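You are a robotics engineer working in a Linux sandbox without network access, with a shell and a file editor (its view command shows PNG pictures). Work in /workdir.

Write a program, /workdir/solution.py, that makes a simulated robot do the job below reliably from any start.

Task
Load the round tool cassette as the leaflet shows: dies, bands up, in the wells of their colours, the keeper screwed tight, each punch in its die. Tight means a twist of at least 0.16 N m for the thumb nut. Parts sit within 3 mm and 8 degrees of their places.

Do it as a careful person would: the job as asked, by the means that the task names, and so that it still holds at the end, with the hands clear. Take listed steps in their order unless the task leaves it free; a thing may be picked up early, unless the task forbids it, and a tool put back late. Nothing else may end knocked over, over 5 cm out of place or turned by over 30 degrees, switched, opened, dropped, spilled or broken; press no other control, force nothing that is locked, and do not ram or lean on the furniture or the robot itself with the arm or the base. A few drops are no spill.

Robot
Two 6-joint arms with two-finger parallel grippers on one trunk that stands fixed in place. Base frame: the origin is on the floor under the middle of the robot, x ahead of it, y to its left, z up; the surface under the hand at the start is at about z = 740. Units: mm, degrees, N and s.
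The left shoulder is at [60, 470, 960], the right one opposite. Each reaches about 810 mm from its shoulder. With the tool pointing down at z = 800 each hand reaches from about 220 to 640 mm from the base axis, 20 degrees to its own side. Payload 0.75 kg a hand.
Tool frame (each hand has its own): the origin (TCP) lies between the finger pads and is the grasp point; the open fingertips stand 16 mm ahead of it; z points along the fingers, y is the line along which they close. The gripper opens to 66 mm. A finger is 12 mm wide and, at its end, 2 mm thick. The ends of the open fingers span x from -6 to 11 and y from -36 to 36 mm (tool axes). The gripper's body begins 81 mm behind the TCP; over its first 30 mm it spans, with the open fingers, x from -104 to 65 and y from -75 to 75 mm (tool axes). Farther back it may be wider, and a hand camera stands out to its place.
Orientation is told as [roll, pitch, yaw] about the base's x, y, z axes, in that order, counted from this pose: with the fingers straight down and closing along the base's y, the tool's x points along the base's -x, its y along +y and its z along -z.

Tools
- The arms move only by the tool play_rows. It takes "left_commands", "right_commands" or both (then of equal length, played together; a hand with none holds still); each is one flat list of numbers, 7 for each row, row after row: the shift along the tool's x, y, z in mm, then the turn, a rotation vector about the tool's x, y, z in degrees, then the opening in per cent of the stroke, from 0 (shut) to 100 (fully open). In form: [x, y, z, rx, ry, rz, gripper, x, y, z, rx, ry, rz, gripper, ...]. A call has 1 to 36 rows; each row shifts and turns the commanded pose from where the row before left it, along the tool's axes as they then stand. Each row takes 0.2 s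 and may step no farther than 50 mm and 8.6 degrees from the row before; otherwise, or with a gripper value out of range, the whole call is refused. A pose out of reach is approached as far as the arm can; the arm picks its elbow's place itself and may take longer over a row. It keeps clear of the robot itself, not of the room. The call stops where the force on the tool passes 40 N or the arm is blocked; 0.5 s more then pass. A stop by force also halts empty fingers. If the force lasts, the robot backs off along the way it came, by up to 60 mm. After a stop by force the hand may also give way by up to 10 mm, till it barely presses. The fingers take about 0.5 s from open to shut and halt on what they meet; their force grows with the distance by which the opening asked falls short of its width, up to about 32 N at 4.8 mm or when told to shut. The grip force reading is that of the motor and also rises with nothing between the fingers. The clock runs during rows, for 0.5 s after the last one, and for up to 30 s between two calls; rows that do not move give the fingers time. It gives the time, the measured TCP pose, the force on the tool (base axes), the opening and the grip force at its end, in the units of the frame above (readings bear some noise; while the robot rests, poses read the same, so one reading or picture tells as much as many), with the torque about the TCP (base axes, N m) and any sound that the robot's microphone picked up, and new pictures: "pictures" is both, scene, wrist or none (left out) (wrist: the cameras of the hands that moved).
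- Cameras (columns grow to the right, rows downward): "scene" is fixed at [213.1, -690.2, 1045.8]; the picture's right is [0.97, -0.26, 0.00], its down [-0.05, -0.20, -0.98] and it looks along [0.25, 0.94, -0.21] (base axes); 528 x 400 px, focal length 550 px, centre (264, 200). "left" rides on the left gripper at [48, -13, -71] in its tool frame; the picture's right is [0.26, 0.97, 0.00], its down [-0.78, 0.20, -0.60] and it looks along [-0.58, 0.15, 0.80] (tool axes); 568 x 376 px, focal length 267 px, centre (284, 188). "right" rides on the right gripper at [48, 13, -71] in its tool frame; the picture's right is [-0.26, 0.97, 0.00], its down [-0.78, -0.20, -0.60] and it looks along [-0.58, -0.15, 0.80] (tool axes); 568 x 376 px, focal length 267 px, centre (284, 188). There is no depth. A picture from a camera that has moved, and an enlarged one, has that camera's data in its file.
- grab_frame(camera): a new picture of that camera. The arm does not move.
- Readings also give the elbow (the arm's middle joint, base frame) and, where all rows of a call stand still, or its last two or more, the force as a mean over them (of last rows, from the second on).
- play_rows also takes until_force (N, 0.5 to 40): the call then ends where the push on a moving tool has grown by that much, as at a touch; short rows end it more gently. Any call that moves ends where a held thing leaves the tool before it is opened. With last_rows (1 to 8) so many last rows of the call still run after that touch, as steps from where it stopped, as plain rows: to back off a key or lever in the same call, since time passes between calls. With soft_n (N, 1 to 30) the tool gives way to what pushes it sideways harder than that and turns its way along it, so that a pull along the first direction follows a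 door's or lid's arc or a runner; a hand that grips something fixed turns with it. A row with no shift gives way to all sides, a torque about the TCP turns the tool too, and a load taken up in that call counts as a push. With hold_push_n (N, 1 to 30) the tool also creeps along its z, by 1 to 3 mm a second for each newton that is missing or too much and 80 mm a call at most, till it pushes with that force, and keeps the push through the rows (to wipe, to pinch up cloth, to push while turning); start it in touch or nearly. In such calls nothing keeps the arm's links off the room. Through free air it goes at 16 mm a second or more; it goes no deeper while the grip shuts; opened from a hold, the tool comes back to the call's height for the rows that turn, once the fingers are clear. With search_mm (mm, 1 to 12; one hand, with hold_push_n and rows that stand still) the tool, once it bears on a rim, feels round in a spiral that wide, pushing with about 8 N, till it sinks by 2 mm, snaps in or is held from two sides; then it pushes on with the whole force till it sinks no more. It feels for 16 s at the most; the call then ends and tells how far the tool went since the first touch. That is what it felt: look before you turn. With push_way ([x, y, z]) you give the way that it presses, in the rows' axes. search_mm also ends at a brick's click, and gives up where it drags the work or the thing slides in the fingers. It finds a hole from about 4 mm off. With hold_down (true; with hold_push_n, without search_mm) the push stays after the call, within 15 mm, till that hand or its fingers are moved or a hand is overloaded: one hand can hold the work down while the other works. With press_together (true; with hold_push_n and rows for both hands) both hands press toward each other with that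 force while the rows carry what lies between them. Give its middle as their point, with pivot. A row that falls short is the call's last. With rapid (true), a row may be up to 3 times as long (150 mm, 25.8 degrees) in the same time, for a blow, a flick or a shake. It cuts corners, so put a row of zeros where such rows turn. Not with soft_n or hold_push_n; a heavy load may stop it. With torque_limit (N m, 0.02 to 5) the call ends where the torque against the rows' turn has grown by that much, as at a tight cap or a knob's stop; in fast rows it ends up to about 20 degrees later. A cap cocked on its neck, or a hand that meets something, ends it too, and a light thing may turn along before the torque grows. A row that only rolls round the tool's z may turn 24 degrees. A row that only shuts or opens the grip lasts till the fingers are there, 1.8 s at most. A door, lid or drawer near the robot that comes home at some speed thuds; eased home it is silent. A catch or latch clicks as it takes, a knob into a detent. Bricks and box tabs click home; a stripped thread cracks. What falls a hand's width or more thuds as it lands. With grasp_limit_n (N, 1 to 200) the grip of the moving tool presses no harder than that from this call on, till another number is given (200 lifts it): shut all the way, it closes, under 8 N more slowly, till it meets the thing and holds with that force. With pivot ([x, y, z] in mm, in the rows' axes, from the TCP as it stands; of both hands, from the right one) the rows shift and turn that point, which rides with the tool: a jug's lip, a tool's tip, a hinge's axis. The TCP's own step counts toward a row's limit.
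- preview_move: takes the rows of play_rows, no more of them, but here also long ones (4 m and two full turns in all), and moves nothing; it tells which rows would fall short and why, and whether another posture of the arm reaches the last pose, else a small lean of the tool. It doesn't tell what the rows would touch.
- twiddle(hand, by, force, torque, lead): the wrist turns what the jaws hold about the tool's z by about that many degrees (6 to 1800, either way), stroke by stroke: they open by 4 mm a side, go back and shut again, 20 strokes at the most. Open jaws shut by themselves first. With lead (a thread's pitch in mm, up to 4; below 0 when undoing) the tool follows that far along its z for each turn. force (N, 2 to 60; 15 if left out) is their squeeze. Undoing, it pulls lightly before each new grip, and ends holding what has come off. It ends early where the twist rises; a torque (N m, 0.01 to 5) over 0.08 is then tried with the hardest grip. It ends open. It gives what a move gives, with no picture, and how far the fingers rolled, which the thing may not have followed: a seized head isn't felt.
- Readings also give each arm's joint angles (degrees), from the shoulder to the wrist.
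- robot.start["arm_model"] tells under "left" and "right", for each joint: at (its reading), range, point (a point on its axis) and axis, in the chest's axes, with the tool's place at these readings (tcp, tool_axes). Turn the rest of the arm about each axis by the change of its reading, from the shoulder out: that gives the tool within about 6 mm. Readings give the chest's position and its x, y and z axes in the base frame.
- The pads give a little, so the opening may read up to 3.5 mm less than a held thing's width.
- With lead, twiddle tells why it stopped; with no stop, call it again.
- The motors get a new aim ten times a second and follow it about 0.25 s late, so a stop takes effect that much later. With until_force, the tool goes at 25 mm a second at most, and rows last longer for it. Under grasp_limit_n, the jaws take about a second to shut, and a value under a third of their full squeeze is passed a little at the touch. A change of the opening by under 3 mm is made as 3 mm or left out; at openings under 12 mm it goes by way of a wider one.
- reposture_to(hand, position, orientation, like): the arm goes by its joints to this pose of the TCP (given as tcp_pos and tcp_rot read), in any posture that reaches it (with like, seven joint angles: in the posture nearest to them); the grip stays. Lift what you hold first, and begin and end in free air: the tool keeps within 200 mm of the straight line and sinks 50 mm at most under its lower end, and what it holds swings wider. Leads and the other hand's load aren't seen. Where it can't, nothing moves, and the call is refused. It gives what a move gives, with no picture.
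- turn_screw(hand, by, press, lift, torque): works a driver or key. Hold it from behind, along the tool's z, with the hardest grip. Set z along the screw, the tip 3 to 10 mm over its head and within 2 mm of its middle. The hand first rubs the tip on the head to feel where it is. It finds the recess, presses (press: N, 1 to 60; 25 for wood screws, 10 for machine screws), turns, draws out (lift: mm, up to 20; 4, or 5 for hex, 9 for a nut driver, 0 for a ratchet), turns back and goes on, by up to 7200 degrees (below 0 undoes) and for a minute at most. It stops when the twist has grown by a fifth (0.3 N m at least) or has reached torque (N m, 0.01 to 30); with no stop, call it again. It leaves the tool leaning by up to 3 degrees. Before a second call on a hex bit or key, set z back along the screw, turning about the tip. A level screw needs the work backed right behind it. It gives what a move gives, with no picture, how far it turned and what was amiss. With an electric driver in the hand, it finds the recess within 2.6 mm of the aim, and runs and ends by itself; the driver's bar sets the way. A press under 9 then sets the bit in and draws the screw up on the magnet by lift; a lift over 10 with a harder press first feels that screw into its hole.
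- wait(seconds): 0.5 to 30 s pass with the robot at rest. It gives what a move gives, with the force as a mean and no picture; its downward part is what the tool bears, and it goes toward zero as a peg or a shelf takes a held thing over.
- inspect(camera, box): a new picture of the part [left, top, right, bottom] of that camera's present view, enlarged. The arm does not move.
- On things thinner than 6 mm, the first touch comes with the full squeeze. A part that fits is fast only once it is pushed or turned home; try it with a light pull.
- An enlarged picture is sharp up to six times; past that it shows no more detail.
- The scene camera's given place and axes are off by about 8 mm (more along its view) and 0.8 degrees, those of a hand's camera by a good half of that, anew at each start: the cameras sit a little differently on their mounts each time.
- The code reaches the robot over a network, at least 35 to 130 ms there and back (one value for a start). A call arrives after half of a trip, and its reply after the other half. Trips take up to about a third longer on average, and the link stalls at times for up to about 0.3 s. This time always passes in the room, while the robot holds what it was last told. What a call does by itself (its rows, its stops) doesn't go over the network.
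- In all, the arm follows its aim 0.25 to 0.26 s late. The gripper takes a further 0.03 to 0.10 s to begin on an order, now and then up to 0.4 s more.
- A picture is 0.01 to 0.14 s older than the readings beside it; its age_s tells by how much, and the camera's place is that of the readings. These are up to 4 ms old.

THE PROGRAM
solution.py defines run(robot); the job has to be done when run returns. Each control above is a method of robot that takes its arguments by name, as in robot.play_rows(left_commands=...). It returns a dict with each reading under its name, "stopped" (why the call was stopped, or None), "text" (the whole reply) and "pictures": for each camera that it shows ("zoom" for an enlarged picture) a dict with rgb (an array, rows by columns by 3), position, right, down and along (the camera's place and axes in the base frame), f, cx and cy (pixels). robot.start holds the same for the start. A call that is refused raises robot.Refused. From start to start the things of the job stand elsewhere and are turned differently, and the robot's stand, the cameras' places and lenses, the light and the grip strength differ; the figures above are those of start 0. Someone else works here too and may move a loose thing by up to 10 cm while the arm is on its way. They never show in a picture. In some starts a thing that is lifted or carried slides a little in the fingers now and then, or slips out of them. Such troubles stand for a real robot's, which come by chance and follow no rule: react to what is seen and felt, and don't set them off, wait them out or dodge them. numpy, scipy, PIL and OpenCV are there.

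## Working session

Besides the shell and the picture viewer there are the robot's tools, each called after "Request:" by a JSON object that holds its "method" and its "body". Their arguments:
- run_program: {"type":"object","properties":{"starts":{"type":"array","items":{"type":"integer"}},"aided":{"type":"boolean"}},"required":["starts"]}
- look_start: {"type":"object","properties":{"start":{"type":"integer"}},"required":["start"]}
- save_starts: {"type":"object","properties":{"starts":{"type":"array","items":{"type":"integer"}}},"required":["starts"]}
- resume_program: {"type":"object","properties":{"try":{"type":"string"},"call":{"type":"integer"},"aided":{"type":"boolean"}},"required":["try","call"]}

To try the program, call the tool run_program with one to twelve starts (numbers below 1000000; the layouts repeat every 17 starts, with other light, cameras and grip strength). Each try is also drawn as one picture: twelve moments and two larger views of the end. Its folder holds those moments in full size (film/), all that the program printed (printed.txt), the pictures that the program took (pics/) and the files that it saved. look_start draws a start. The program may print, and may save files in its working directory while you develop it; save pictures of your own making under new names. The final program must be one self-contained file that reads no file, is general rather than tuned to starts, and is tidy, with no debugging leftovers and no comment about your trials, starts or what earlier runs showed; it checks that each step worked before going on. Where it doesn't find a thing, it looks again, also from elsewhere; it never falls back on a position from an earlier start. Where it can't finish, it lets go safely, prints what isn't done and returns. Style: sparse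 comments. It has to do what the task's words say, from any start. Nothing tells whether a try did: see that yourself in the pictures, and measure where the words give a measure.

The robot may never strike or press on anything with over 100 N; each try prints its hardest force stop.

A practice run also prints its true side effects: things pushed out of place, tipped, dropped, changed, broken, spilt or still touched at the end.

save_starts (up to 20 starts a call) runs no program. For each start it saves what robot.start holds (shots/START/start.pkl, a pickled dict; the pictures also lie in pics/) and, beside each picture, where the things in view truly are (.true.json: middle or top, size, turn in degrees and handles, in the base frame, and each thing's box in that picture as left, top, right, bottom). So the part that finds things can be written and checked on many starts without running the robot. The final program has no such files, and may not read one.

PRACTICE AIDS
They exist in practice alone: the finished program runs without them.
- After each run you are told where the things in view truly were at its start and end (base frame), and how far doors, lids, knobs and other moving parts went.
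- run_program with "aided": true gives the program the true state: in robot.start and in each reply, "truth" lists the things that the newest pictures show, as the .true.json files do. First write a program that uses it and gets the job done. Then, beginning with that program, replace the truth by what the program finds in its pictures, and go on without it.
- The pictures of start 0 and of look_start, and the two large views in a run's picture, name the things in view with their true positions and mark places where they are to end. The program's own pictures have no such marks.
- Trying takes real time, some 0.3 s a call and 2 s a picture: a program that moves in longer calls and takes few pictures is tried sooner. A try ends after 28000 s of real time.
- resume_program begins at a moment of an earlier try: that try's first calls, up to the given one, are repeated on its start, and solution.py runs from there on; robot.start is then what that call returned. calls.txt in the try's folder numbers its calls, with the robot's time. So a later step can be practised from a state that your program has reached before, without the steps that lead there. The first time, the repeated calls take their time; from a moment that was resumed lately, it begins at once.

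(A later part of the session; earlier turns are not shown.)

Request:
{"method": "run_program", "body": {"starts": [2000,2001,2002,2003,2004,2005,2006,2007,2008,2009,2010,2011]}}

```text
start 2000: the program ran to its end; ended at 505 s after 342 calls; force stops 0; side effects: none; picture: runs/049_start2000/film.png
truly, at the start (base frame, mm): cassette base middle [443.0, 100.0, 769.0], turned -175.0 degrees; red upsetting die middle [436.0, 249.0, 753.0], turned -88.0 degrees; red upsetting punch middle [495.0, -57.0, 771.0], turned -49.0 degrees; yellow hexagon die middle [329.0, 236.0, 753.0], turned -61.0 degrees; yellow hexagon punch middle [627.0, -57.0, 771.0], turned -33.0 degrees; blue piercing die middle [509.0, 260.0, 753.0], turned 14.0 degrees; blue piercing punch middle [290.0, 40.0, 771.0], turned -135.0 degrees; keeper disc middle [590.0, 94.0, 748.0], turned -97.0 degrees; thumb nut middle [420.0, -25.0, 748.0], turned -10.0 degrees; carbide segment middle [395.0, -337.0, 754.0], turned 110.0 degrees; carbide segment middle [460.0, -337.0, 754.0], turned -110.0 degrees; carbide segment middle [395.0, -395.0, 754.0], turned -10.0 degrees; punch stand middle [560.0, -85.0, 752.0], turned -90.0 degrees; carbide segment middle [525.0, -337.0, 754.0], turned 40.0 degrees; carbide segment middle [460.0, -395.0, 754.0], turned 10.0 degrees; flanged casing middle [465.0, -520.0, 757.0], turned -90.0 degrees
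truly, at the end (base frame, mm): cassette base middle [442.0, 101.0, 769.0], turned -177.0 degrees; red upsetting die middle [444.0, 69.0, 759.0], turned -112.0 degrees; red upsetting punch middle [444.0, 69.0, 787.0], turned -39.0 degrees; yellow hexagon die middle [469.0, 119.0, 759.0], turned -26.0 degrees; yellow hexagon punch middle [469.0, 119.0, 787.0], turned 154.0 degrees; blue piercing die middle [412.0, 116.0, 759.0], turned 21.0 degrees; blue piercing punch middle [412.0, 116.0, 787.0], turned -118.0 degrees; keeper disc middle [441.0, 101.0, 780.0], turned -57.0 degrees; thumb nut middle [442.0, 101.0, 797.0], turned -49.0 degrees; carbide segment middle [395.0, -395.0, 754.0], turned -10.0 degrees; carbide segment middle [460.0, -395.0, 754.0], turned 10.0 degrees; flanged casing middle [465.0, -520.0, 757.0], turned -90.0 degrees; carbide segment middle [460.0, -337.0, 754.0], turned -110.0 degrees; carbide segment middle [525.0, -395.0, 754.0], turned 175.0 degrees; carbide segment middle [525.0, -337.0, 754.0], turned 40.0 degrees
The wrist reads a twist of 0.33 N m at the nut.
The cassette is loaded.

start 2001: the program ran to its end; ended at 559 s after 376 calls; force stops 0; side effects: none; picture: runs/049_start2001/film.png
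truly, at the start (base frame, mm): cassette base middle [521.0, 158.0, 769.0], turned -175.0 degrees; red upsetting die middle [481.0, 354.0, 753.0], turned 165.0 degrees; red upsetting punch middle [315.0, 84.0, 771.0], turned -38.0 degrees; yellow hexagon die middle [389.0, 182.0, 753.0], turned 53.0 degrees; yellow hexagon punch middle [428.0, -5.0, 771.0], turned 31.0 degrees; blue piercing die middle [279.0, 145.0, 753.0], turned -46.0 degrees; blue piercing punch middle [573.0, -96.0, 771.0], turned 89.0 degrees; keeper disc middle [306.0, -117.0, 748.0], turned 124.0 degrees; thumb nut middle [376.0, 78.0, 748.0], turned 36.0 degrees; carbide segment middle [345.0, -287.0, 754.0], turned 110.0 degrees; carbide segment middle [410.0, -287.0, 754.0], turned -110.0 degrees; punch stand middle [510.0, -35.0, 752.0], turned -90.0 degrees; carbide segment middle [345.0, -345.0, 754.0], turned -10.0 degrees; carbide segment middle [475.0, -287.0, 754.0], turned 40.0 degrees; carbide segment middle [410.0, -345.0, 754.0], turned 10.0 degrees; carbide segment middle [475.0, -345.0, 754.0], turned 175.0 degrees
truly, at the end (base frame, mm): cassette base middle [515.0, 161.0, 769.0], turned -177.0 degrees; red upsetting die middle [517.0, 128.0, 759.0], turned 107.0 degrees; red upsetting punch middle [517.0, 128.0, 787.0], turned -45.0 degrees; yellow hexagon die middle [543.0, 179.0, 759.0], turned -27.0 degrees; yellow hexagon punch middle [543.0, 179.0, 787.0], turned 93.0 degrees; blue piercing die middle [486.0, 176.0, 759.0], turned -24.0 degrees; blue piercing punch middle [486.0, 176.0, 787.0], turned 135.0 degrees; keeper disc middle [515.0, 161.0, 780.0], turned -178.0 degrees; thumb nut middle [515.0, 161.0, 797.0], turned 24.0 degrees; carbide segment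 middle [345.0, -345.0, 754.0], turned -10.0 degrees; flanged casing middle [415.0, -470.0, 757.0], turned -90.0 degrees; carbide segment middle [410.0, -345.0, 754.0], turned 10.0 degrees; carbide segment middle [345.0, -287.0, 754.0], turned 110.0 degrees; carbide segment middle [410.0, -287.0, 754.0], turned -110.0 degrees; clamp ring middle [415.0, -595.0, 748.0], turned -70.0 degrees; carbide segment middle [475.0, -345.0, 754.0], turned 175.0 degrees
The wrist reads a twist of 0.32 N m at the nut.
The cassette is loaded.

start 2002: the program ran to its end; ended at 671 s after 437 calls; force stops 0; side effects: none; picture: runs/049_start2002/film.png
truly, at the start (base frame, mm): cassette base middle [555.0, 69.0, 769.0], turned 110.0 degrees; red upsetting die middle [406.0, 64.0, 753.0], turned -155.0 degrees; red upsetting punch middle [565.0, -252.0, 771.0], turned -66.0 degrees; yellow hexagon die middle [290.0, 74.0, 753.0], turned 132.0 degrees; yellow hexagon punch middle [367.0, -102.0, 771.0], turned -19.0 degrees; blue piercing die middle [350.0, 300.0, 753.0], turned -161.0 degrees; blue piercing punch middle [498.0, -172.0, 771.0], turned -111.0 degrees; keeper disc middle [366.0, -192.0, 748.0], turned -173.0 degrees; thumb nut middle [372.0, 202.0, 748.0], turned 122.0 degrees; punch stand middle [560.0, -135.0, 752.0], turned -90.0 degrees; carbide segment middle [395.0, -387.0, 754.0], turned 110.0 degrees; carbide segment middle [460.0, -387.0, 754.0], turned -110.0 degrees; carbide segment middle [525.0, -387.0, 754.0], turned 40.0 degrees; carbide segment middle [395.0, -445.0, 754.0], turned -10.0 degrees; carbide segment middle [460.0, -445.0, 754.0], turned 10.0 degrees; carbide segment middle [525.0, -445.0, 754.0], turned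 175.0 degrees
truly, at the end (base frame, mm): cassette base middle [509.0, 106.0, 769.0], turned 107.0 degrees; red upsetting die middle [478.0, 97.0, 759.0], turned -130.0 degrees; red upsetting punch middle [478.0, 97.0, 787.0], turned -76.0 degrees; yellow hexagon die middle [533.0, 84.0, 759.0], turned -102.0 degrees; yellow hexagon punch middle [533.0, 84.0, 787.0], turned 18.0 degrees; blue piercing die middle [516.0, 139.0, 759.0], turned 97.0 degrees; blue piercing punch middle [516.0, 139.0, 787.0], turned -96.0 degrees; keeper disc middle [509.0, 107.0, 780.0], turned -131.0 degrees; thumb nut middle [509.0, 106.0, 797.0], turned 146.0 degrees; carbide segment middle [395.0, -445.0, 754.0], turned -10.0 degrees; carbide segment middle [395.0, -387.0, 754.0], turned 110.0 degrees; carbide segment middle [460.0, -445.0, 754.0], turned 10.0 degrees; carbide segment middle [460.0, -387.0, 754.0], turned -110.0 degrees; flanged casing middle [465.0, -570.0, 757.0], turned -90.0 degrees; carbide segment middle [525.0, -445.0, 754.0], turned 175.0 degrees; carbide segment middle [525.0, -387.0, 754.0], turned 40.0 degrees
right hand: stopped in row 5 (right hand): the held thing left the tool; the commanded pose is now the measured one
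The wrist reads a twist of 0.32 N m at the nut.
The cassette is loaded.

start 2003: the program ran to its end; ended at 675 s after 450 calls; force stops 0; side effects: none; picture: runs/049_start2003/film.png
truly, at the start (base frame, mm): cassette base middle [430.0, 64.0, 769.0], turned 97.0 degrees; red upsetting die middle [303.0, 124.0, 753.0], turned 157.0 degrees; red upsetting punch middle [552.0, 54.0, 771.0], turned 16.0 degrees; yellow hexagon die middle [549.0, 212.0, 753.0], turned 72.0 degrees; yellow hexagon punch middle [583.0, -121.0, 771.0], turned -61.0 degrees; blue piercing die middle [606.0, 46.0, 753.0], turned -172.0 degrees; blue piercing punch middle [457.0, -135.0, 749.0], turned -117.0 degrees; keeper disc middle [344.0, -105.0, 748.0], turned -121.0 degrees; thumb nut middle [454.0, -249.0, 748.0], turned 77.0 degrees; punch stand middle [515.0, -129.0, 752.0], turned -96.0 degrees; carbide segment middle [345.0, -387.0, 754.0], turned 110.0 degrees; carbide segment middle [410.0, -387.0, 754.0], turned -110.0 degrees; carbide segment middle [345.0, -445.0, 754.0], turned -10.0 degrees; carbide segment middle [410.0, -445.0, 754.0], turned 10.0 degrees
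truly, at the end (base frame, mm): cassette base middle [428.0, 66.0, 769.0], turned 96.0 degrees; red upsetting die middle [395.0, 62.0, 759.0], turned -159.0 degrees; red upsetting punch middle [396.0, 62.0, 787.0], turned 27.0 degrees; yellow hexagon die middle [448.0, 39.0, 759.0], turned 66.0 degrees; yellow hexagon punch middle [448.0, 39.0, 787.0], turned -55.0 degrees; blue piercing die middle [442.0, 96.0, 759.0], turned 75.0 degrees; blue piercing punch middle [442.0, 95.0, 787.0], turned 148.0 degrees; keeper disc middle [428.0, 65.0, 780.0], turned -144.0 degrees; thumb nut middle [428.0, 66.0, 797.0], turned 126.0 degrees; carbide segment middle [345.0, -445.0, 754.0], turned -10.0 degrees; carbide segment middle [345.0, -387.0, 754.0], turned 110.0 degrees; carbide segment middle [410.0, -445.0, 754.0], turned 10.0 degrees; carbide segment middle [410.0, -387.0, 754.0], turned -110.0 degrees; flanged casing middle [415.0, -570.0, 757.0], turned -90.0 degrees; carbide segment middle [475.0, -445.0, 754.0], turned 175.0 degrees; carbide segment middle [475.0, -387.0, 754.0], turned 40.0 degrees
The wrist reads a twist of 0.32 N m at the nut.
The cassette is loaded.

start 2004: the program ran to its end; ended at 651 s after 465 calls; force stops 0; side effects: none; picture: runs/049_start2004/film.png
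truly, at the start (base frame, mm): cassette base middle [370.0, 25.0, 769.0], turned 180.0 degrees; red upsetting die middle [290.0, 220.0, 753.0], turned -16.0 degrees; red upsetting punch middle [580.0, -121.0, 771.0], turned 52.0 degrees; yellow hexagon die middle [516.0, 46.0, 753.0], turned -30.0 degrees; yellow hexagon punch middle [525.0, -16.0, 771.0], turned 1.0 degrees; blue piercing die middle [516.0, 284.0, 753.0], turned -103.0 degrees; blue piercing punch middle [344.0, -99.0, 771.0], turned 70.0 degrees; keeper disc middle [383.0, -251.0, 748.0], turned 128.0 degrees; thumb nut middle [577.0, -178.0, 748.0], turned -46.0 degrees; punch stand middle [510.0, -135.0, 752.0], turned -90.0 degrees; carbide segment middle [345.0, -387.0, 754.0], turned 110.0 degrees; carbide segment middle [410.0, -387.0, 754.0], turned -110.0 degrees; carbide segment middle [475.0, -387.0, 754.0], turned 40.0 degrees; carbide segment middle [345.0, -445.0, 754.0], turned -10.0 degrees; carbide segment middle [410.0, -445.0, 754.0], turned 10.0 degrees
truly, at the end (base frame, mm): cassette base middle [368.0, 18.0, 769.0], turned 173.0 degrees; red upsetting die middle [364.0, -15.0, 759.0], turned -28.0 degrees; red upsetting punch middle [364.0, -15.0, 787.0], turned 51.0 degrees; yellow hexagon die middle [398.0, 31.0, 759.0], turned -91.0 degrees; yellow hexagon punch middle [398.0, 31.0, 787.0], turned -30.0 degrees; blue piercing die middle [341.0, 38.0, 759.0], turned -114.0 degrees; blue piercing punch middle [341.0, 38.0, 787.0], turned -128.0 degrees; keeper disc middle [368.0, 18.0, 780.0], turned 173.0 degrees; thumb nut middle [368.0, 18.0, 797.0], turned -145.0 degrees; carbide segment middle [345.0, -445.0, 754.0], turned -10.0 degrees; carbide segment middle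 [345.0, -387.0, 754.0], turned 110.0 degrees; carbide segment middle [410.0, -445.0, 754.0], turned 10.0 degrees; carbide segment middle [410.0, -387.0, 754.0], turned -110.0 degrees; flanged casing middle [415.0, -570.0, 757.0], turned -90.0 degrees; carbide segment middle [475.0, -445.0, 754.0], turned 175.0 degrees; carbide segment middle [475.0, -387.0, 754.0], turned 40.0 degrees
The wrist reads a twist of 0.31 N m at the nut.
the blue punch is not where it was
The cassette is loaded.

start 2005: the program ran to its end; ended at 577 s after 377 calls; force stops 0; side effects: none; picture: runs/049_start2005/film.png
truly, at the start (base frame, mm): cassette base middle [361.0, 120.0, 769.0], turned 127.0 degrees; red upsetting die middle [512.0, 88.0, 753.0], turned -78.0 degrees; red upsetting punch middle [378.0, -91.0, 771.0], turned -13.0 degrees; yellow hexagon die middle [301.0, 264.0, 753.0], turned -73.0 degrees; yellow hexagon punch middle [527.0, -226.0, 771.0], turned -14.0 degrees; blue piercing die middle [486.0, 280.0, 753.0], turned 0.0 degrees; blue piercing punch middle [618.0, -88.0, 771.0], turned 4.0 degrees; keeper disc middle [615.0, 65.0, 748.0], turned 80.0 degrees; thumb nut middle [408.0, -1.0, 748.0], turned 136.0 degrees; carbide segment middle [395.0, -337.0, 754.0], turned 110.0 degrees; carbide segment middle [460.0, -337.0, 754.0], turned -110.0 degrees; carbide segment middle [395.0, -395.0, 754.0], turned -10.0 degrees; carbide segment middle [525.0, -337.0, 754.0], turned 40.0 degrees; carbide segment middle [460.0, -395.0, 754.0], turned 10.0 degrees; punch stand middle [560.0, -85.0, 752.0], turned -90.0 degrees; carbide segment middle [525.0, -395.0, 754.0], turned 175.0 degrees
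truly, at the end (base frame, mm): cassette base middle [360.0, 121.0, 769.0], turned 126.0 degrees; red upsetting die middle [334.0, 102.0, 759.0], turned -36.0 degrees; red upsetting punch middle [334.0, 102.0, 787.0], turned 22.0 degrees; yellow hexagon die middle [391.0, 107.0, 759.0], turned -84.0 degrees; yellow hexagon punch middle [391.0, 107.0, 787.0], turned 36.0 degrees; blue piercing die middle [356.0, 154.0, 759.0], turned -16.0 degrees; blue piercing punch middle [357.0, 154.0, 787.0], turned 39.0 degrees; keeper disc middle [360.0, 121.0, 780.0], turned 126.0 degrees; thumb nut middle [360.0, 121.0, 797.0], turned 148.0 degrees; carbide segment middle [395.0, -395.0, 754.0], turned -10.0 degrees; carbide segment middle [395.0, -337.0, 754.0], turned 110.0 degrees; carbide segment middle [460.0, -395.0, 754.0], turned 10.0 degrees; flanged casing middle [465.0, -520.0, 757.0], turned -90.0 degrees; carbide segment middle [460.0, -337.0, 754.0], turned -110.0 degrees; carbide segment middle [525.0, -395.0, 754.0], turned 175.0 degrees; carbide segment middle [525.0, -337.0, 754.0], turned 40.0 degrees
The wrist reads a twist of 0.31 N m at the nut.
The cassette is loaded.

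start 2006: the program ran to its end; ended at 511 s after 341 calls; force stops 0; side effects: none; picture: runs/049_start2006/film.png
truly, at the start (base frame, mm): cassette base middle [383.0, 162.0, 769.0], turned -79.0 degrees; red upsetting die middle [601.0, 350.0, 753.0], turned -82.0 degrees; red upsetting punch middle [398.0, 34.0, 771.0], turned -154.0 degrees; yellow hexagon die middle [434.0, 295.0, 753.0], turned 125.0 degrees; yellow hexagon punch middle [566.0, 153.0, 771.0], turned -117.0 degrees; blue piercing die middle [502.0, 150.0, 753.0], turned -172.0 degrees; blue piercing punch middle [493.0, -163.0, 771.0], turned 17.0 degrees; keeper disc middle [352.0, -77.0, 748.0], turned -176.0 degrees; thumb nut middle [580.0, -153.0, 748.0], turned 156.0 degrees; punch stand middle [510.0, -35.0, 752.0], turned -90.0 degrees; carbide segment middle [345.0, -287.0, 754.0], turned 110.0 degrees; carbide segment middle [410.0, -287.0, 754.0], turned -110.0 degrees; carbide segment middle [345.0, -345.0, 754.0], turned -10.0 degrees; carbide segment middle [475.0, -287.0, 754.0], turned 40.0 degrees; carbide segment middle [410.0, -345.0, 754.0], turned 10.0 degrees; leaflet middle [755.0, 74.0, 873.0], turned -89.0 degrees
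truly, at the end (base frame, mm): cassette base middle [382.0, 164.0, 769.0], turned -80.0 degrees; red upsetting die middle [414.0, 169.0, 759.0], turned 33.0 degrees; red upsetting punch middle [414.0, 169.0, 787.0], turned -121.0 degrees; yellow hexagon die middle [361.0, 189.0, 759.0], turned 129.0 degrees; yellow hexagon punch middle [361.0, 189.0, 787.0], turned -111.0 degrees; blue piercing die middle [371.0, 133.0, 759.0], turned 139.0 degrees; blue piercing punch middle [371.0, 133.0, 787.0], turned 80.0 degrees; keeper disc middle [382.0, 164.0, 780.0], turned 160.0 degrees; thumb nut middle [382.0, 164.0, 797.0], turned -5.0 degrees; carbide segment middle [345.0, -345.0, 754.0], turned -10.0 degrees; flanged casing middle [415.0, -470.0, 757.0], turned -90.0 degrees; carbide segment middle [345.0, -287.0, 754.0], turned 110.0 degrees; carbide segment middle [410.0, -287.0, 754.0], turned -110.0 degrees; clamp ring middle [415.0, -595.0, 748.0], turned -70.0 degrees; carbide segment middle [475.0, -345.0, 754.0], turned 175.0 degrees; carbide segment middle [475.0, -287.0, 754.0], turned 40.0 degrees
The wrist reads a twist of 0.35 N m at the nut.
The cassette is loaded.

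start 2007: the program ran to its end; ended at 504 s after 325 calls; force stops 0; side effects: none; picture: runs/049_start2007/film.png
truly, at the start (base frame, mm): cassette base middle [362.0, 151.0, 769.0], turned -62.0 degrees; red upsetting die middle [466.0, 304.0, 753.0], turned -140.0 degrees; red upsetting punch middle [452.0, -100.0, 771.0], turned 144.0 degrees; yellow hexagon die middle [441.0, -35.0, 753.0], turned 95.0 degrees; yellow hexagon punch middle [535.0, 178.0, 771.0], turned -87.0 degrees; blue piercing die middle [370.0, 398.0, 753.0], turned 166.0 degrees; blue piercing punch middle [529.0, 111.0, 771.0], turned 139.0 degrees; keeper disc middle [318.0, -23.0, 748.0], turned -80.0 degrees; thumb nut middle [302.0, -129.0, 748.0], turned -54.0 degrees; leaflet middle [695.0, 188.0, 873.0], turned -92.0 degrees; carbide segment middle [345.0, -287.0, 754.0], turned 110.0 degrees; punch stand middle [510.0, -35.0, 752.0], turned -90.0 degrees; carbide segment middle [410.0, -287.0, 754.0], turned -110.0 degrees; carbide segment middle [345.0, -345.0, 754.0], turned -10.0 degrees; carbide segment middle [475.0, -287.0, 754.0], turned 40.0 degrees; carbide segment middle [410.0, -345.0, 754.0], turned 10.0 degrees
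truly, at the end (base frame, mm): cassette base middle [360.0, 152.0, 769.0], turned -63.0 degrees; red upsetting die middle [390.0, 167.0, 759.0], turned -118.0 degrees; red upsetting punch middle [390.0, 167.0, 787.0], turned -146.0 degrees; yellow hexagon die middle [333.0, 170.0, 759.0], turned 147.0 degrees; yellow hexagon punch middle [333.0, 170.0, 787.0], turned -94.0 degrees; blue piercing die middle [359.0, 119.0, 759.0], turned 120.0 degrees; blue piercing punch middle [359.0, 119.0, 787.0], turned 138.0 degrees; keeper disc middle [360.0, 152.0, 780.0], turned -63.0 degrees; thumb nut middle [360.0, 152.0, 797.0], turned -32.0 degrees; carbide segment middle [345.0, -345.0, 754.0], turned -10.0 degrees; flanged casing middle [415.0, -470.0, 757.0], turned -90.0 degrees; carbide segment middle [345.0, -287.0, 754.0], turned 110.0 degrees; carbide segment middle [410.0, -345.0, 754.0], turned 10.0 degrees; carbide segment middle [410.0, -287.0, 754.0], turned -110.0 degrees; clamp ring middle [415.0, -595.0, 748.0], turned -70.0 degrees; carbide segment middle [475.0, -345.0, 754.0], turned 175.0 degrees
The wrist reads a twist of 0.32 N m at the nut.
The cassette is loaded.

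start 2008: the program ran to its end; ended at 435 s after 288 calls; force stops 0; side effects: none; picture: runs/049_start2008/film.png
truly, at the start (base frame, mm): cassette base middle [433.0, 126.0, 769.0], turned -88.0 degrees; red upsetting die middle [314.0, 355.0, 753.0], turned -156.0 degrees; red upsetting punch middle [528.0, 73.0, 771.0], turned 80.0 degrees; yellow hexagon die middle [341.0, 248.0, 753.0], turned -161.0 degrees; yellow hexagon punch middle [280.0, -133.0, 771.0], turned -111.0 degrees; blue piercing die middle [402.0, 300.0, 753.0], turned 161.0 degrees; blue piercing punch middle [380.0, -129.0, 771.0], turned -80.0 degrees; keeper disc middle [379.0, -26.0, 748.0], turned -86.0 degrees; thumb nut middle [482.0, 248.0, 748.0], turned 150.0 degrees; punch stand middle [510.0, -35.0, 752.0], turned -90.0 degrees; carbide segment middle [345.0, -287.0, 754.0], turned 110.0 degrees; carbide segment middle [410.0, -287.0, 754.0], turned -110.0 degrees; leaflet middle [710.0, 21.0, 873.0], turned -92.0 degrees; carbide segment middle [345.0, -345.0, 754.0], turned -10.0 degrees; carbide segment middle [475.0, -287.0, 754.0], turned 40.0 degrees; carbide segment middle [410.0, -345.0, 754.0], turned 10.0 degrees
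truly, at the end (base frame, mm): cassette base middle [432.0, 127.0, 769.0], turned -89.0 degrees; red upsetting die middle [465.0, 127.0, 759.0], turned -162.0 degrees; red upsetting punch middle [465.0, 127.0, 787.0], turned 88.0 degrees; yellow hexagon die middle [416.0, 155.0, 759.0], turned -179.0 degrees; yellow hexagon punch middle [416.0, 155.0, 787.0], turned -60.0 degrees; blue piercing die middle [416.0, 98.0, 759.0], turned 94.0 degrees; blue piercing punch middle [416.0, 98.0, 787.0], turned 18.0 degrees; keeper disc middle [432.0, 126.0, 780.0], turned -89.0 degrees; thumb nut middle [432.0, 127.0, 797.0], turned 154.0 degrees; carbide segment middle [345.0, -345.0, 754.0], turned -10.0 degrees; flanged casing middle [415.0, -470.0, 757.0], turned -90.0 degrees; carbide segment middle [345.0, -287.0, 754.0], turned 110.0 degrees; carbide segment middle [410.0, -345.0, 754.0], turned 10.0 degrees; carbide segment middle [410.0, -287.0, 754.0], turned -110.0 degrees; clamp ring middle [415.0, -595.0, 748.0], turned -70.0 degrees; carbide segment middle [475.0, -345.0, 754.0], turned 175.0 degrees
The wrist reads a twist of 0.33 N m at the nut.
The cassette is loaded.

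start 2009: the program ran to its end; ended at 1229 s after 812 calls; force stops 0; side effects: none; picture: runs/049_start2009/film.png
truly, at the start (base frame, mm): cassette base middle [484.0, 333.0, 769.0], turned 0.0 degrees; red upsetting die middle [301.0, 233.0, 753.0], turned -171.0 degrees; red upsetting punch middle [505.0, -184.0, 771.0], turned 100.0 degrees; yellow hexagon die middle [336.0, 141.0, 753.0], turned 47.0 degrees; yellow hexagon punch middle [426.0, 191.0, 771.0], turned -128.0 degrees; blue piercing die middle [486.0, 127.0, 753.0], turned -72.0 degrees; blue piercing punch middle [422.0, -117.0, 771.0], turned -150.0 degrees; keeper disc middle [452.0, 5.0, 748.0], turned -75.0 degrees; thumb nut middle [559.0, 148.0, 748.0], turned 147.0 degrees; carbide segment middle [395.0, -287.0, 754.0], turned 110.0 degrees; carbide segment middle [460.0, -287.0, 754.0], turned -110.0 degrees; punch stand middle [560.0, -35.0, 752.0], turned -90.0 degrees; carbide segment middle [395.0, -345.0, 754.0], turned -10.0 degrees
truly, at the end (base frame, mm): cassette base middle [484.0, 333.0, 769.0], turned -1.0 degrees; red upsetting die middle [336.0, 9.0, 753.0], turned 175.0 degrees; red upsetting punch middle [505.0, -184.0, 771.0], turned 100.0 degrees; yellow hexagon die middle [336.0, 141.0, 753.0], turned 47.0 degrees; yellow hexagon punch middle [426.0, 191.0, 771.0], turned -128.0 degrees; blue piercing die middle [486.0, 127.0, 753.0], turned -72.0 degrees; blue piercing punch middle [422.0, -117.0, 771.0], turned -150.0 degrees; keeper disc middle [452.0, 5.0, 748.0], turned -75.0 degrees; thumb nut middle [559.0, 148.0, 748.0], turned 147.0 degrees; carbide segment middle [395.0, -345.0, 754.0], turned -10.0 degrees; flanged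 casing middle [465.0, -470.0, 757.0], turned -90.0 degrees; carbide segment middle [395.0, -287.0, 754.0], turned 110.0 degrees; carbide segment middle [460.0, -345.0, 754.0], turned 10.0 degrees; carbide segment middle [460.0, -287.0, 754.0], turned -110.0 degrees; clamp ring middle [465.0, -595.0, 748.0], turned -70.0 degrees; carbide segment middle [525.0, -345.0, 754.0], turned 175.0 degrees
Not done: red die, yellow die, blue die, keeper, nut, yellow punch, red punch, blue punch

start 2010: the program ran to its end; ended at 548 s after 367 calls; force stops 0; side effects: none; picture: runs/049_start2010/film.png
truly, at the start (base frame, mm): cassette base middle [401.0, 104.0, 769.0], turned -89.0 degrees; red upsetting die middle [529.0, 75.0, 753.0], turned -174.0 degrees; red upsetting punch middle [448.0, -17.0, 771.0], turned 141.0 degrees; yellow hexagon die middle [283.0, 75.0, 753.0], turned 157.0 degrees; yellow hexagon punch middle [518.0, -137.0, 771.0], turned 41.0 degrees; blue piercing die middle [479.0, 358.0, 753.0], turned 135.0 degrees; blue piercing punch middle [548.0, 246.0, 771.0], turned 57.0 degrees; keeper disc middle [356.0, -49.0, 748.0], turned 87.0 degrees; thumb nut middle [334.0, 247.0, 748.0], turned 169.0 degrees; carbide segment middle [345.0, -287.0, 754.0], turned 110.0 degrees; punch stand middle [510.0, -35.0, 752.0], turned -90.0 degrees; leaflet middle [729.0, 129.0, 873.0], turned -87.0 degrees; carbide segment middle [345.0, -345.0, 754.0], turned -10.0 degrees
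truly, at the end (base frame, mm): cassette base middle [398.0, 107.0, 769.0], turned -93.0 degrees; red upsetting die middle [431.0, 105.0, 759.0], turned -146.0 degrees; red upsetting punch middle [431.0, 105.0, 787.0], turned 148.0 degrees; yellow hexagon die middle [383.0, 136.0, 759.0], turned 177.0 degrees; yellow hexagon punch middle [383.0, 136.0, 787.0], turned 57.0 degrees; blue piercing die middle [380.0, 79.0, 759.0], turned 71.0 degrees; blue piercing punch middle [379.0, 80.0, 787.0], turned 115.0 degrees; keeper disc middle [398.0, 107.0, 780.0], turned 147.0 degrees; thumb nut middle [398.0, 107.0, 797.0], turned 168.0 degrees; carbide segment middle [345.0, -345.0, 754.0], turned -10.0 degrees; flanged casing middle [415.0, -470.0, 757.0], turned -90.0 degrees; carbide segment middle [410.0, -345.0, 754.0], turned 10.0 degrees; carbide segment middle [345.0, -287.0, 754.0], turned 110.0 degrees; clamp ring middle [415.0, -595.0, 748.0], turned -70.0 degrees; carbide segment middle [475.0, -345.0, 754.0], turned 175.0 degrees; core pin middle [515.0, -661.0, 779.0], turned -90.0 degrees
The wrist reads a twist of 0.32 N m at the nut.
The cassette is loaded.

start 2011: the program ran to its end; ended at 691 s after 461 calls; force stops 0; side effects: none; picture: runs/049_start2011/film.png
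truly, at the start (base frame, mm): cassette base middle [490.0, 58.0, 769.0], turned -91.0 degrees; red upsetting die middle [403.0, 274.0, 753.0], turned -59.0 degrees; red upsetting punch middle [535.0, -35.0, 771.0], turned 68.0 degrees; yellow hexagon die middle [547.0, 220.0, 753.0], turned 98.0 degrees; yellow hexagon punch middle [635.0, -66.0, 749.0], turned 135.0 degrees; blue piercing die middle [321.0, 139.0, 753.0], turned -144.0 degrees; blue piercing punch middle [527.0, 151.0, 771.0], turned -65.0 degrees; keeper disc middle [366.0, -212.0, 748.0], turned 141.0 degrees; thumb nut middle [333.0, 24.0, 748.0], turned 5.0 degrees; punch stand middle [601.0, -167.0, 752.0], turned -75.0 degrees; carbide segment middle [395.0, -387.0, 754.0], turned 110.0 degrees; carbide segment middle [460.0, -387.0, 754.0], turned -110.0 degrees; carbide segment middle [525.0, -387.0, 754.0], turned 40.0 degrees; carbide segment middle [395.0, -445.0, 754.0], turned -10.0 degrees; carbide segment middle [460.0, -445.0, 754.0], turned 10.0 degrees; carbide segment middle [525.0, -445.0, 754.0], turned 175.0 degrees
truly, at the end (base frame, mm): cassette base middle [470.0, 77.0, 769.0], turned -91.0 degrees; red upsetting die middle [503.0, 76.0, 759.0], turned -7.0 degrees; red upsetting punch middle [503.0, 76.0, 787.0], turned 99.0 degrees; yellow hexagon die middle [455.0, 106.0, 759.0], turned 116.0 degrees; yellow hexagon punch middle [455.0, 106.0, 787.0], turned 176.0 degrees; blue piercing die middle [453.0, 49.0, 759.0], turned -165.0 degrees; blue piercing punch middle [454.0, 49.0, 787.0], turned -101.0 degrees; keeper disc middle [470.0, 77.0, 780.0], turned 148.0 degrees; thumb nut middle [470.0, 77.0, 797.0], turned 52.0 degrees; carbide segment middle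 [395.0, -445.0, 754.0], turned -10.0 degrees; carbide segment middle [395.0, -387.0, 754.0], turned 110.0 degrees; carbide segment middle [460.0, -445.0, 754.0], turned 10.0 degrees; carbide segment middle [460.0, -387.0, 754.0], turned -110.0 degrees; flanged casing middle [465.0, -570.0, 757.0], turned -90.0 degrees; carbide segment middle [525.0, -445.0, 754.0], turned 175.0 degrees; carbide segment middle [525.0, -387.0, 754.0], turned 40.0 degrees
The wrist reads a twist of 0.32 N m at the nut.
The cassette is loaded.
```

```bash
cd /workdir && ls runs | tail -20 && cat runs/049_start2009/printed.txt | head -40 && wc -l src/*.py solution.py
```

```text
043_start348
043_start349
043_start355
044_start347
045_start347
046_start347
047_start347
048_start355
049_start2000
049_start2001
049_start2002
049_start2003
049_start2004
049_start2005
049_start2006
049_start2007
049_start2008
049_start2009
049_start2010
049_start2011
Not done: red die, yellow die, blue die, keeper, nut, yellow punch, red punch, blue punch
    90 src/a_geom.py
   294 src/b_arm.py
   313 src/c_vision.py
   134 src/d_parts.py
   116 src/e_world.py
   218 src/f_bench.py
   193 src/g_find.py
   182 src/g_plan.py
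   427 src/h_job.py
    54 src/rec.py
  1941 solution.py
  3962 total
```

```bash
cd /workdir && cat src/h_job.py
```

```text
# ---------------------------------------------------------------- the job

# twists as the wrist reads them: the most for a free nut, the least for a tight one, and one that is plenty
FREE, TIGHT, PLENTY = 0.13, 0.16, 0.31
# where the nut's foot is held for a stroke of the wrist
STROKE_GRIP = np.array([0.5, 0.0, 16.0])


class Job(Bench):
    """Loads the cassette, one part after the other."""

    def __init__(self, robot):
        super().__init__(robot)
        self.planner, self.finder = Planner(self), Finder(self)
        self.twists, self.tight = [], False

    def undone(self):
        return [part for part in self.loading if part.state != 'seated' or (part is self.nut and not self.tight)]

    def lookout(self, arm, T, target, rise):
        """A pose over T, clear of the trunk, from which the hand's camera has the target well in view."""
        T = above(T, rise)
        back = max(apply(inv(T), target)[0] - 5, 0) / max(math.hypot(T[0, 0], T[1, 0]), 0.5)
        T = shifted(T, min(back, 70) * unit(T[:3, 0] * (1, 1, 0)))
        x, _, z = apply(T, hand_skin(arm.gap)).T
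        T = shifted(T, np.max(TRUNK_FRONT + 5 - x[z < TRUNK_TOP], initial=0) * EX)
        inward = unit((arm.chain.shoulder - T[:3, 3]) * (1, 1, 0))
        return next((U for U in (shifted(T, k * inward) for k in range(0, 60, 10)) if arm.reaches(U)), T)

    def see(self, arm, part, slack=5.0):
        """Look at the part, or at the base that it sits in; it is lost if it isn't there."""
        if part.state == 'askew':
            if norm((part.middle - self.base.middle)[:2]) < self.base.radius:
                self.observe(arm, self.base, 15.0)
            return self.check(arm.look(part.middle, part.size + 18), part)
        part = self.base if part.state == 'seated' else part
        view = self.observe(arm, part, slack) or self.observe(arm, part, 25.0)
        if not view:
            part.lose(part.middle)
            raise Blocked(f'the {part.name} is not where it was')
        return view

    def approach(self, arm, part, T, opening):
        """Go and look at the part from over the grip T. False if it stands so far off that T won't do."""
        arm.opening, before = opening, self.where(part)
        self.travel(arm, self.lookout(arm, T, apply(before, part.height / 2 * EZ), 85))
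        self.see(arm, part)
        moved = untwist(inv(before) @ self.where(part))
        return norm(moved[:3]) < 8 and norm(moved[3:6 if part.period else 5]) < 8

    def shut(self, arm, part, span):
        opening, arm.span = arm.opening, span
        arm.fingers(0.0)
        if abs(arm.gap + 0.7 - span) > 3.0:
            arm.fingers(opening)
            raise Blocked(f'the fingers did not close on the {part.name}')

    def grip(self, arm, part, axes, height):
        """Come down and shut the fingers on the part, this far along its axis."""
        first, at = self.where(part), height * EZ
        by_ends = abs(axes[:, 1] @ first[:3, 2]) > 0.7

        def goal():
            place = self.where(part)
            R = swing(first[:3, 2], place[:3, 2]) @ axes
            return pose(R, apply(place, at) - R @ part.pad)

        top = max(block[6] for block in part.blocks(first))
        arm.line(above(goal(), top - apply(first, at)[2] + 18))
        self.see(arm, part, 3.0)
        if by_ends:
            arm.line(shifted(goal(), (part.radius + 9) * EZ), 8)
            arm.settle(shifted(goal(), (part.radius + 9) * EZ), PAD, 0.8)
        arm.line(goal(), 12)
        log('at grip', apply(goal(), PAD) - apply(arm.tool(), PAD))
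        arm.settle(goal(), PAD, 1.0 if part is self.nut else 1.5, 3)
        self.shut(arm, part, part.height if by_ends else part.width)
        grasp = inv(arm.tool()) @ self.where(part)
        square = swing(grasp[:3, 2], unit(grasp[:3, 2] * (EY if by_ends else 1 - EY))) @ grasp[:3, :3]
        arm.load, arm.grasp = part, pose(square, apply(grasp, at) * (1, 0, 1) - square @ at)

    def rise(self, arm, straight, to):
        arm.corner(shifted(arm.tool(), straight * EZ), to, 13)

    def pick(self, part):
        """Take the part. Gives the hand, and where to rest the part if it can't go straight to its seat."""
        for _ in range(3):
            self.wall = max([LEAFLET] + [apply(p.T, p.skin())[:, 0].max() + 5 for p in (self.base, part)])
            arm, T, opening, rest = self.planner.pick(part)
            axis, height = part.T[:3, 2], apply(inv(part.T) @ T, part.pad)[2]
            self.planner.missed.append((arm, T))
            if self.approach(arm, part, T, opening) or self.placed(part):
                break
            self.planner.missed.pop()
        if self.placed(part):
            return arm, None
        self.grip(arm, part, swing(axis, part.T[:3, 2]) @ T[:3, :3], height)
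        self.planner.missed.clear()
        sunk = 0 if part.state == 'loose' else part.mouth_z - part.seat_z + 5
        part.state = 'held'
        self.rise(arm, sunk + 15, above(arm.tool(), sunk + 45))
        self.weigh_up(arm)
        return arm, rest

    def slipping(self, arm):
        """Whether the pads barely have the held part or, if it is the nut, hold it out of line with the wrist."""
        part, pad = arm.load, apply(inv(arm.grasp), arm.load.pad)
        if part is self.nut and (norm(arm.grasp[:2, 3]) > 2 + 0.2 * part.relay_cost or arm.grasp[2, 2] > -0.98):
            return True
        return pad[2] > part.height + 0.5 or norm(pad[:2]) > 6

    def release(self, arm, spare):
        arm.relax()
        place, arm.load = arm.tool() @ arm.grasp, None
        arm.fingers(arm.span + spare)
        return place

    def withdraw(self, arm, part, target):
        self.rise(arm, part.height - part.hold + 14, self.lookout(arm, arm.tool(), target, 55))

    def set_down(self, arm, rests):
        """Stand or lay the held part on the table, in the first of these ways that will do."""
        part = arm.load
        for rest in rests + self.planner.anyhow(arm):
            places = [rest @ pose(rot(EZ * a)) for a in range(0, 360, 10)]
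            if self.planner.put(arm, shifted(places, 3 * EZ)) is not None:
                break
        else:
            raise Blocked(f'there is no way to set the {part.name} down')
        n = self.planner.put(arm, shifted(places, 3 * EZ), self.planner.afterwards(part, rest))
        part.relay_cost += 2
        goal = lambda: places[n] @ inv(arm.grasp)
        self.travel(arm, above(goal(), 45))
        self.weigh_up(arm)
        arm.line(shifted(goal(), 8 * EZ), 12)
        arm.line(shifted(goal(), -4 * EZ), 4, learn=False)
        log('down', untwist(inv(places[n]) @ arm.tool() @ arm.grasp))
        place, pitch = self.release(arm, 16), pitch_of(rest)
        part.put(place[:3, 3], bearing(place[:3, 2 if pitch == 90 else 0]), pitch, 5.0, 4.0)
        self.withdraw(arm, part, part.middle)
        self.see(arm, part)

    def turns(self, part):
        """The turns about its axis at which the part fits its seat."""
        if part is self.punches['yellow']:
            return self.dies['yellow'].turn + np.arange(0, 360, 60)
        return np.arange(0, 360, part.period or 10)

    def hover(self, arm, T):
        """Come down to T, again if the held part's foot ends up to one side."""
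        foot = arm.grasp[:3, 3]
        for again in range(4):
            if again:
                arm.line(shifted(T, 14 * EZ), 14, rest=0)
            arm.line(T, 8)
            miss = apply(T, foot) - apply(arm.tool(), foot)
            log('hover', miss, rotvec(T[:3, :3] @ arm.tool()[:3, :3].T))
            if norm(miss[:2]) < 0.7 + 0.15 * again and abs(miss[2]) < 2.5:
                break

    def lower(self, arm, seat, height, slack):
        """Lower the held part to `height` over its seat, stirring it where it catches. True if it got there."""
        part = arm.load
        goal = lambda aside=0, turn=0: shifted(seat @ pose(rot(EZ * turn)) @ inv(arm.grasp), aside + height * EZ)
        left = lambda: apply(inv(seat) @ arm.tool(), arm.grasp[:3, 3])
        arm.line(goal(), 4.5, learn=False)
        for radius in (1.2, 2.4, None):
            log('lowered', height, left(), arm.reply[arm.side + '_force'])
            if left()[2] < height + slack or radius is None:
                return left()[2] < height + slack
            turn = 2.5 * radius * (part is self.keeper or part is self.punches['yellow'])
            ring = [goal(radius * heading(a), turn * math.sin(math.radians(1.5 * a))) for a in range(0, 720, 45)]
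            arm.follow([arm.joints(T) for T in ring + [goal()]], learn=False)

    def look_past(self, arm, T):
        """The held keeper hides the base, so see the base from one side of the pose T."""
        for side in (1, -1):
            aside = shifted(T, side * 95 * unit(T[:3, 1] * (1, 1, 0)))
            if arm.reaches(aside):
                self.travel(arm, aside)
                if self.observe(arm, self.base):
                    return
        self.base.lose(self.base.middle)
        raise Blocked('the base is not where it was')

    def insert(self, arm):
        """Bring the held part into its seat. False if it does not go in as it is held."""
        part = arm.load
        depth, clear = part.mouth_z - part.seat_z, self.summit() - part.seat_z
        seat = lambda turn=None: self.base.T @ self.seat(part, turn)
        goal = lambda height: shifted(seat() @ inv(arm.grasp), height * EZ)
        best_of = lambda turns: self.planner.put(arm, [shifted(seat(turn), (part.drop + 1.5) * EZ) for turn in turns],
                                                 limit=part.relay_cost + 3)
        for again in range(4):
            if part is self.punches['yellow']:
                self.find_flats(arm)
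            turns, before = self.turns(part), self.base.T
            n = best_of(turns)
            if n is None or self.slipping(arm):
                return False
            part.turn = turns[n]
            over = self.lookout(arm, goal(0), apply(seat(), depth * EZ), clear + 22)
            if part is self.keeper:
                self.look_past(arm, over)
                self.travel(arm, goal(clear + 14))
            else:
                self.travel(arm, over)
                self.see(arm, self.base)
            self.weigh_up(arm)
            if norm((self.base.T - before)[:3, 3]) > 15 or best_of([part.turn]) is None or self.slipping(arm):
                continue
            if part is not self.keeper:
                arm.corner(goal(clear + 15), goal(depth + 15))
                self.observe(arm, self.base)
                self.weigh_up(arm)
            self.hover(arm, goal(depth + 3))
            if part is self.nut:
                arm.press(goal(depth - 2.5))
                left = (arm.tool() @ arm.grasp - seat())[:3, 3]
                log('lowered 2.0', left, arm.reply[arm.side + '_force'])
                if left[2] > depth - 4.5 and norm(left[:2]) + 1.5 * max(left[2] - depth + 1.4, 0) < 1.5 + 0.3 * again:
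                    return True
            elif self.lower(arm, seat(), depth - 8, 4.5) and self.lower(arm, seat(), part.drop - 5, 10 - part.drop / 2):
                return True
            arm.line(shifted(arm.tool(), (clear + 10) * EZ), 13)
            self.weigh_up(arm)
        return False

    def let_go(self, arm):
        """Leave the held part in its seat, and see how it sits. If that is badly, the base may not be made out."""
        part, fresh = arm.load, arm.load.state == 'held'
        part.askew, part.state, part.pitch = self.release(arm, 9), 'askew', 0
        self.withdraw(arm, part, part.middle)
        part.state = 'seated'
        view = self.observe(arm, self.base) if fresh else self.see(arm, self.base)
        if view:
            self.check(view, part)
        else:
            part.state = 'askew'
            self.see(arm, part)

    def nut_height(self):
        return self.nut.askew[2, 3] - self.base.T[2, 3]

    def tighten(self, arm):
        """Turn on in small steps till the twist is plenty or the pads slip in the hardest grip. Gives the twist."""
        twists = []
        while len(twists) < 11 and arm.gap > self.nut.width - 2:
            arm.roll(arm.chain.inverse(arm.aim)[5] + 2.5)
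            twists.append(arm.twist())
            if sum(twists[-3:]) / 3 >= PLENTY:
                log('tighten', np.array(twists), 'plenty', arm.q[5], arm.gap, arm.reply[arm.side + '_finger_force'])
                return sum(twists[-3:]) / 3
        log('tighten', np.array(twists), sum(twists[-6:]) / 6, arm.q[5], arm.gap, arm.reply[arm.side + '_finger_force'])
        return sum(twists[-6:]) / 6

    def stroke(self, arm):
        """Turn the nut as far as the wrist goes, slowly when it is nearly down. Gives the twist if it is tight."""
        near = self.nut_height() < self.nut.seat_z + 1.8
        step = 4.6 if near else 9.2
        while arm.q[5] < 145 and arm.gap > self.nut.width - 2:
            free = arm.roll(min(arm.chain.inverse(arm.aim)[5] + 34.9 * step, 160), step, torque_limit=0.11)
            log('stroke', near, round(arm.q[5]), free, round(arm.twist(), 2), untwist(inv(self.nut.askew) @ arm.tool() @ arm.grasp)[:3], arm.gap)
            if arm.q[5] < 148 and (not free or (near and arm.twist() > TIGHT)):
                felt = self.tighten(arm)
                if felt >= TIGHT:
                    return felt
        return 0.0

    def regrip(self, arm, angle):
        """Roll back to this angle with open fingers and take the nut anew, in line with the wrist."""
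        nut = self.nut
        arm.relax()
        arm.fingers(nut.width + 14)
        arm.roll(angle)
        if not self.weigh_up(arm):
            raise Blocked('the nut is not seen on the stud')
        nut.askew = arm.tool() @ arm.grasp
        axes = swing(arm.tool()[:3, 2], -EZ) @ arm.tool()[:3, :3]
        miss = arm.grasp[:3, 3] - STROKE_GRIP
        log('regrip', miss, untwist(inv(self.base.T @ self.seat(nut)) @ nut.askew), rotvec(axes @ arm.tool()[:3, :3].T))
        if norm(miss[:2]) > 1.3 or abs(miss[2]) > 2.5:
            self.hover(arm, pose(axes, nut.askew[:3, 3] - axes @ STROKE_GRIP))
        self.shut(arm, nut, nut.width)
        arm.grasp = inv(arm.tool()) @ nut.askew
        if self.nut_height() > STUD_TOP - 2.7:
            arm.press(shifted(arm.tool(), -EZ))

    def screw(self, arm):
        """Run the held nut down with strokes of the wrist. The sooner the pads slip, the more grips it is tightened in."""
        nut, fresh = self.nut, self.nut.state == 'held'
        nut.state, nut.askew = 'askew', arm.tool() @ arm.grasp
        self.twists = [] if fresh else self.twists
        self.belief.loosen(self.base.name, [4, 4, 0, 6])
        for n in range(20):
            felt = self.tighten(arm) if self.twists else self.stroke(arm)
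            self.twists = self.twists + [felt] if felt >= FREE else []
            slid = n == 0 and (norm((arm.tool() @ arm.grasp - nut.askew)[:2, 3]) > 5.5 or arm.gap < nut.width - 2)
            if fresh and (slid or (n == 3 and self.nut_height() > STUD_TOP - 2.7)):
                arm.roll(-160)
                nut.state = 'held'
                raise Blocked('the nut has not caught the thread')
            self.tight = max(self.twists, default=0) >= max(PLENTY - 0.012 * (len(self.twists) - 1), TIGHT)
            if self.tight:
                print(f'The wrist reads a twist of {max(self.twists):.2f} N m at the nut.')
                break
            self.regrip(arm, -160 + 50 * (len(self.twists) % 4))
            tell(self, nut, self.base)
        self.let_go(arm)

    def placed(self, part):
        """Whether the part is in its seat or, if it is the nut, on its stud."""
        if part is not self.nut or part.state != 'askew':
            return part.state == 'seated'
        off = untwist(inv(self.base.T @ self.seat(part)) @ part.askew)
        return norm(off[:2]) < 4.5 and -3.5 < off[2] < 9.0 and norm(off[3:5]) < 15

    def hold(self, part, slant):
        """Grip a part that sits on the base."""
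        arm, T = self.planner.hold(part, slant)
        if not self.approach(arm, part, T, part.width + 12):
            raise Blocked(f'the {part.name} has moved')
        self.grip(arm, part, T[:3, :3], part.hold)
        return arm

    def tow(self, shift):
        """Draw the base over the mat by the keeper's hub."""
        arm = self.hold(self.keeper, 50)
        start = arm.tool()
        for _ in range(4):
            left = shift - (arm.tool() - start)[:3, 3] * (1, 1, 0)
            log('tow', shift, left, arm.tool()[:3, 3] - start[:3, 3], arm.reply[arm.side + '_force'])
            if norm(left) < 4:
                break
            arm.send([shifted(arm.aim, left * k) for k in np.linspace(0.1, 1, 10)])
        moved = (arm.tool() - start)[:3, 3]
        self.belief.x[self.belief.slots[self.base.name][:2]] += moved[:2]
        self.belief.loosen(self.base.name, [3, 3, 0, 5])
        self.let_go(arm)

    def advance(self, part):
        """Bring the part one step nearer to its place."""
        arm = next((arm for arm in self.arms if arm.load), None)
        if arm and arm.load is part and self.insert(arm):
            (self.screw if part is self.nut else self.let_go)(arm)
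        elif arm:
            self.set_down(arm, self.planner.places(arm.load))
        elif part is self.nut and self.planner.berth() is not None:
            self.tow(self.planner.berth())
        elif self.placed(part):
            self.screw(self.hold(part, 0))
        else:
            arm, rest = self.pick(part)
            if rest is not None:
                self.set_down(arm, [rest] + self.planner.places(part))

    def recover(self):
        """After a mishap: see what the hands still hold, and bring them clear."""
        reply = self.robot.wait(seconds=1.0)
        for arm in self.arms:
            arm.note(reply)
            self.belief.loosen(arm.side, 0.1 * arm.ERRORS)
            part = arm.load
            if part and part.state != 'held':
                self.release(arm, 9)
            elif part and arm.gap < arm.span - 6:
                arm.load = None
                part.lose(apply(arm.tool(), arm.grasp[:3, 3]))
            if arm.tool()[2, 3] < TABLE + 130:
                self.rise(arm, 35, self.lookout(arm, arm.tool(), arm.tool()[:3, 3], 70))
            if arm.load:
                self.weigh_up(arm)

    def attempt(self, step, *args):
        """Do a step; if it fails, say why and get clear. True if it went through."""
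        for _ in range(3):
            try:
                step(*args)
                return step != self.recover
            except (Blocked, self.robot.Refused) as trouble:
                print(trouble)
                log('TROUBLE', trouble)
                step, args = self.recover, ()
        return False

    def begin(self):
        for arm in self.arms:
            self.find_camera(arm)
        self.finder.survey(self.parts)
        tell(self, *self.parts); save_state(self)

    def search(self, part):
        """Look for the part and the base. If that fails, another part may have been taken for it: look for all anew."""
        self.finder.survey([self.base, part])
        part.doubted = False
        if 'lost' in (part.state, self.base.state):
            others = [other for other in self.loading if other.state == 'loose']
            for other in others:
                other.lose(None)
            self.finder.survey([self.base, part, *others])

    def load(self):
        """Work on the first part that is not in its place, till all are or one has had too many tries."""
        tries, failures = dict.fromkeys(self.loading, 0), 0
        while self.undone() and tries[self.undone()[0]] < 20:
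            part = self.undone()[0]
            tries[part] += 4 if self.placed(part) else 1
            if 'lost' in (part.state, self.base.state):
                self.attempt(self.search, part)
                tries[part] += 7 * ('lost' in (part.state, self.base.state))
            else:
                failures = 0 if self.attempt(self.advance, part) else failures + 1
            if failures >= 3 and part.state in ('loose', 'askew'):
                part.lose(part.middle)
                part.doubted, failures = True, 0
            tell(self, part, self.base); save_state(self)

    def finish(self):
        for arm in self.arms:
            for _ in range(3):
                if arm.load:
                    self.attempt(self.set_down, arm, self.planner.places(arm.load))
        for arm in self.arms:
            self.attempt(self.park, arm)
        left = [part.name + ' (not found)' * (part.state == 'lost') for part in self.undone()]
        print('Not done: ' + ', '.join(left) if left else 'The cassette is loaded.')
```

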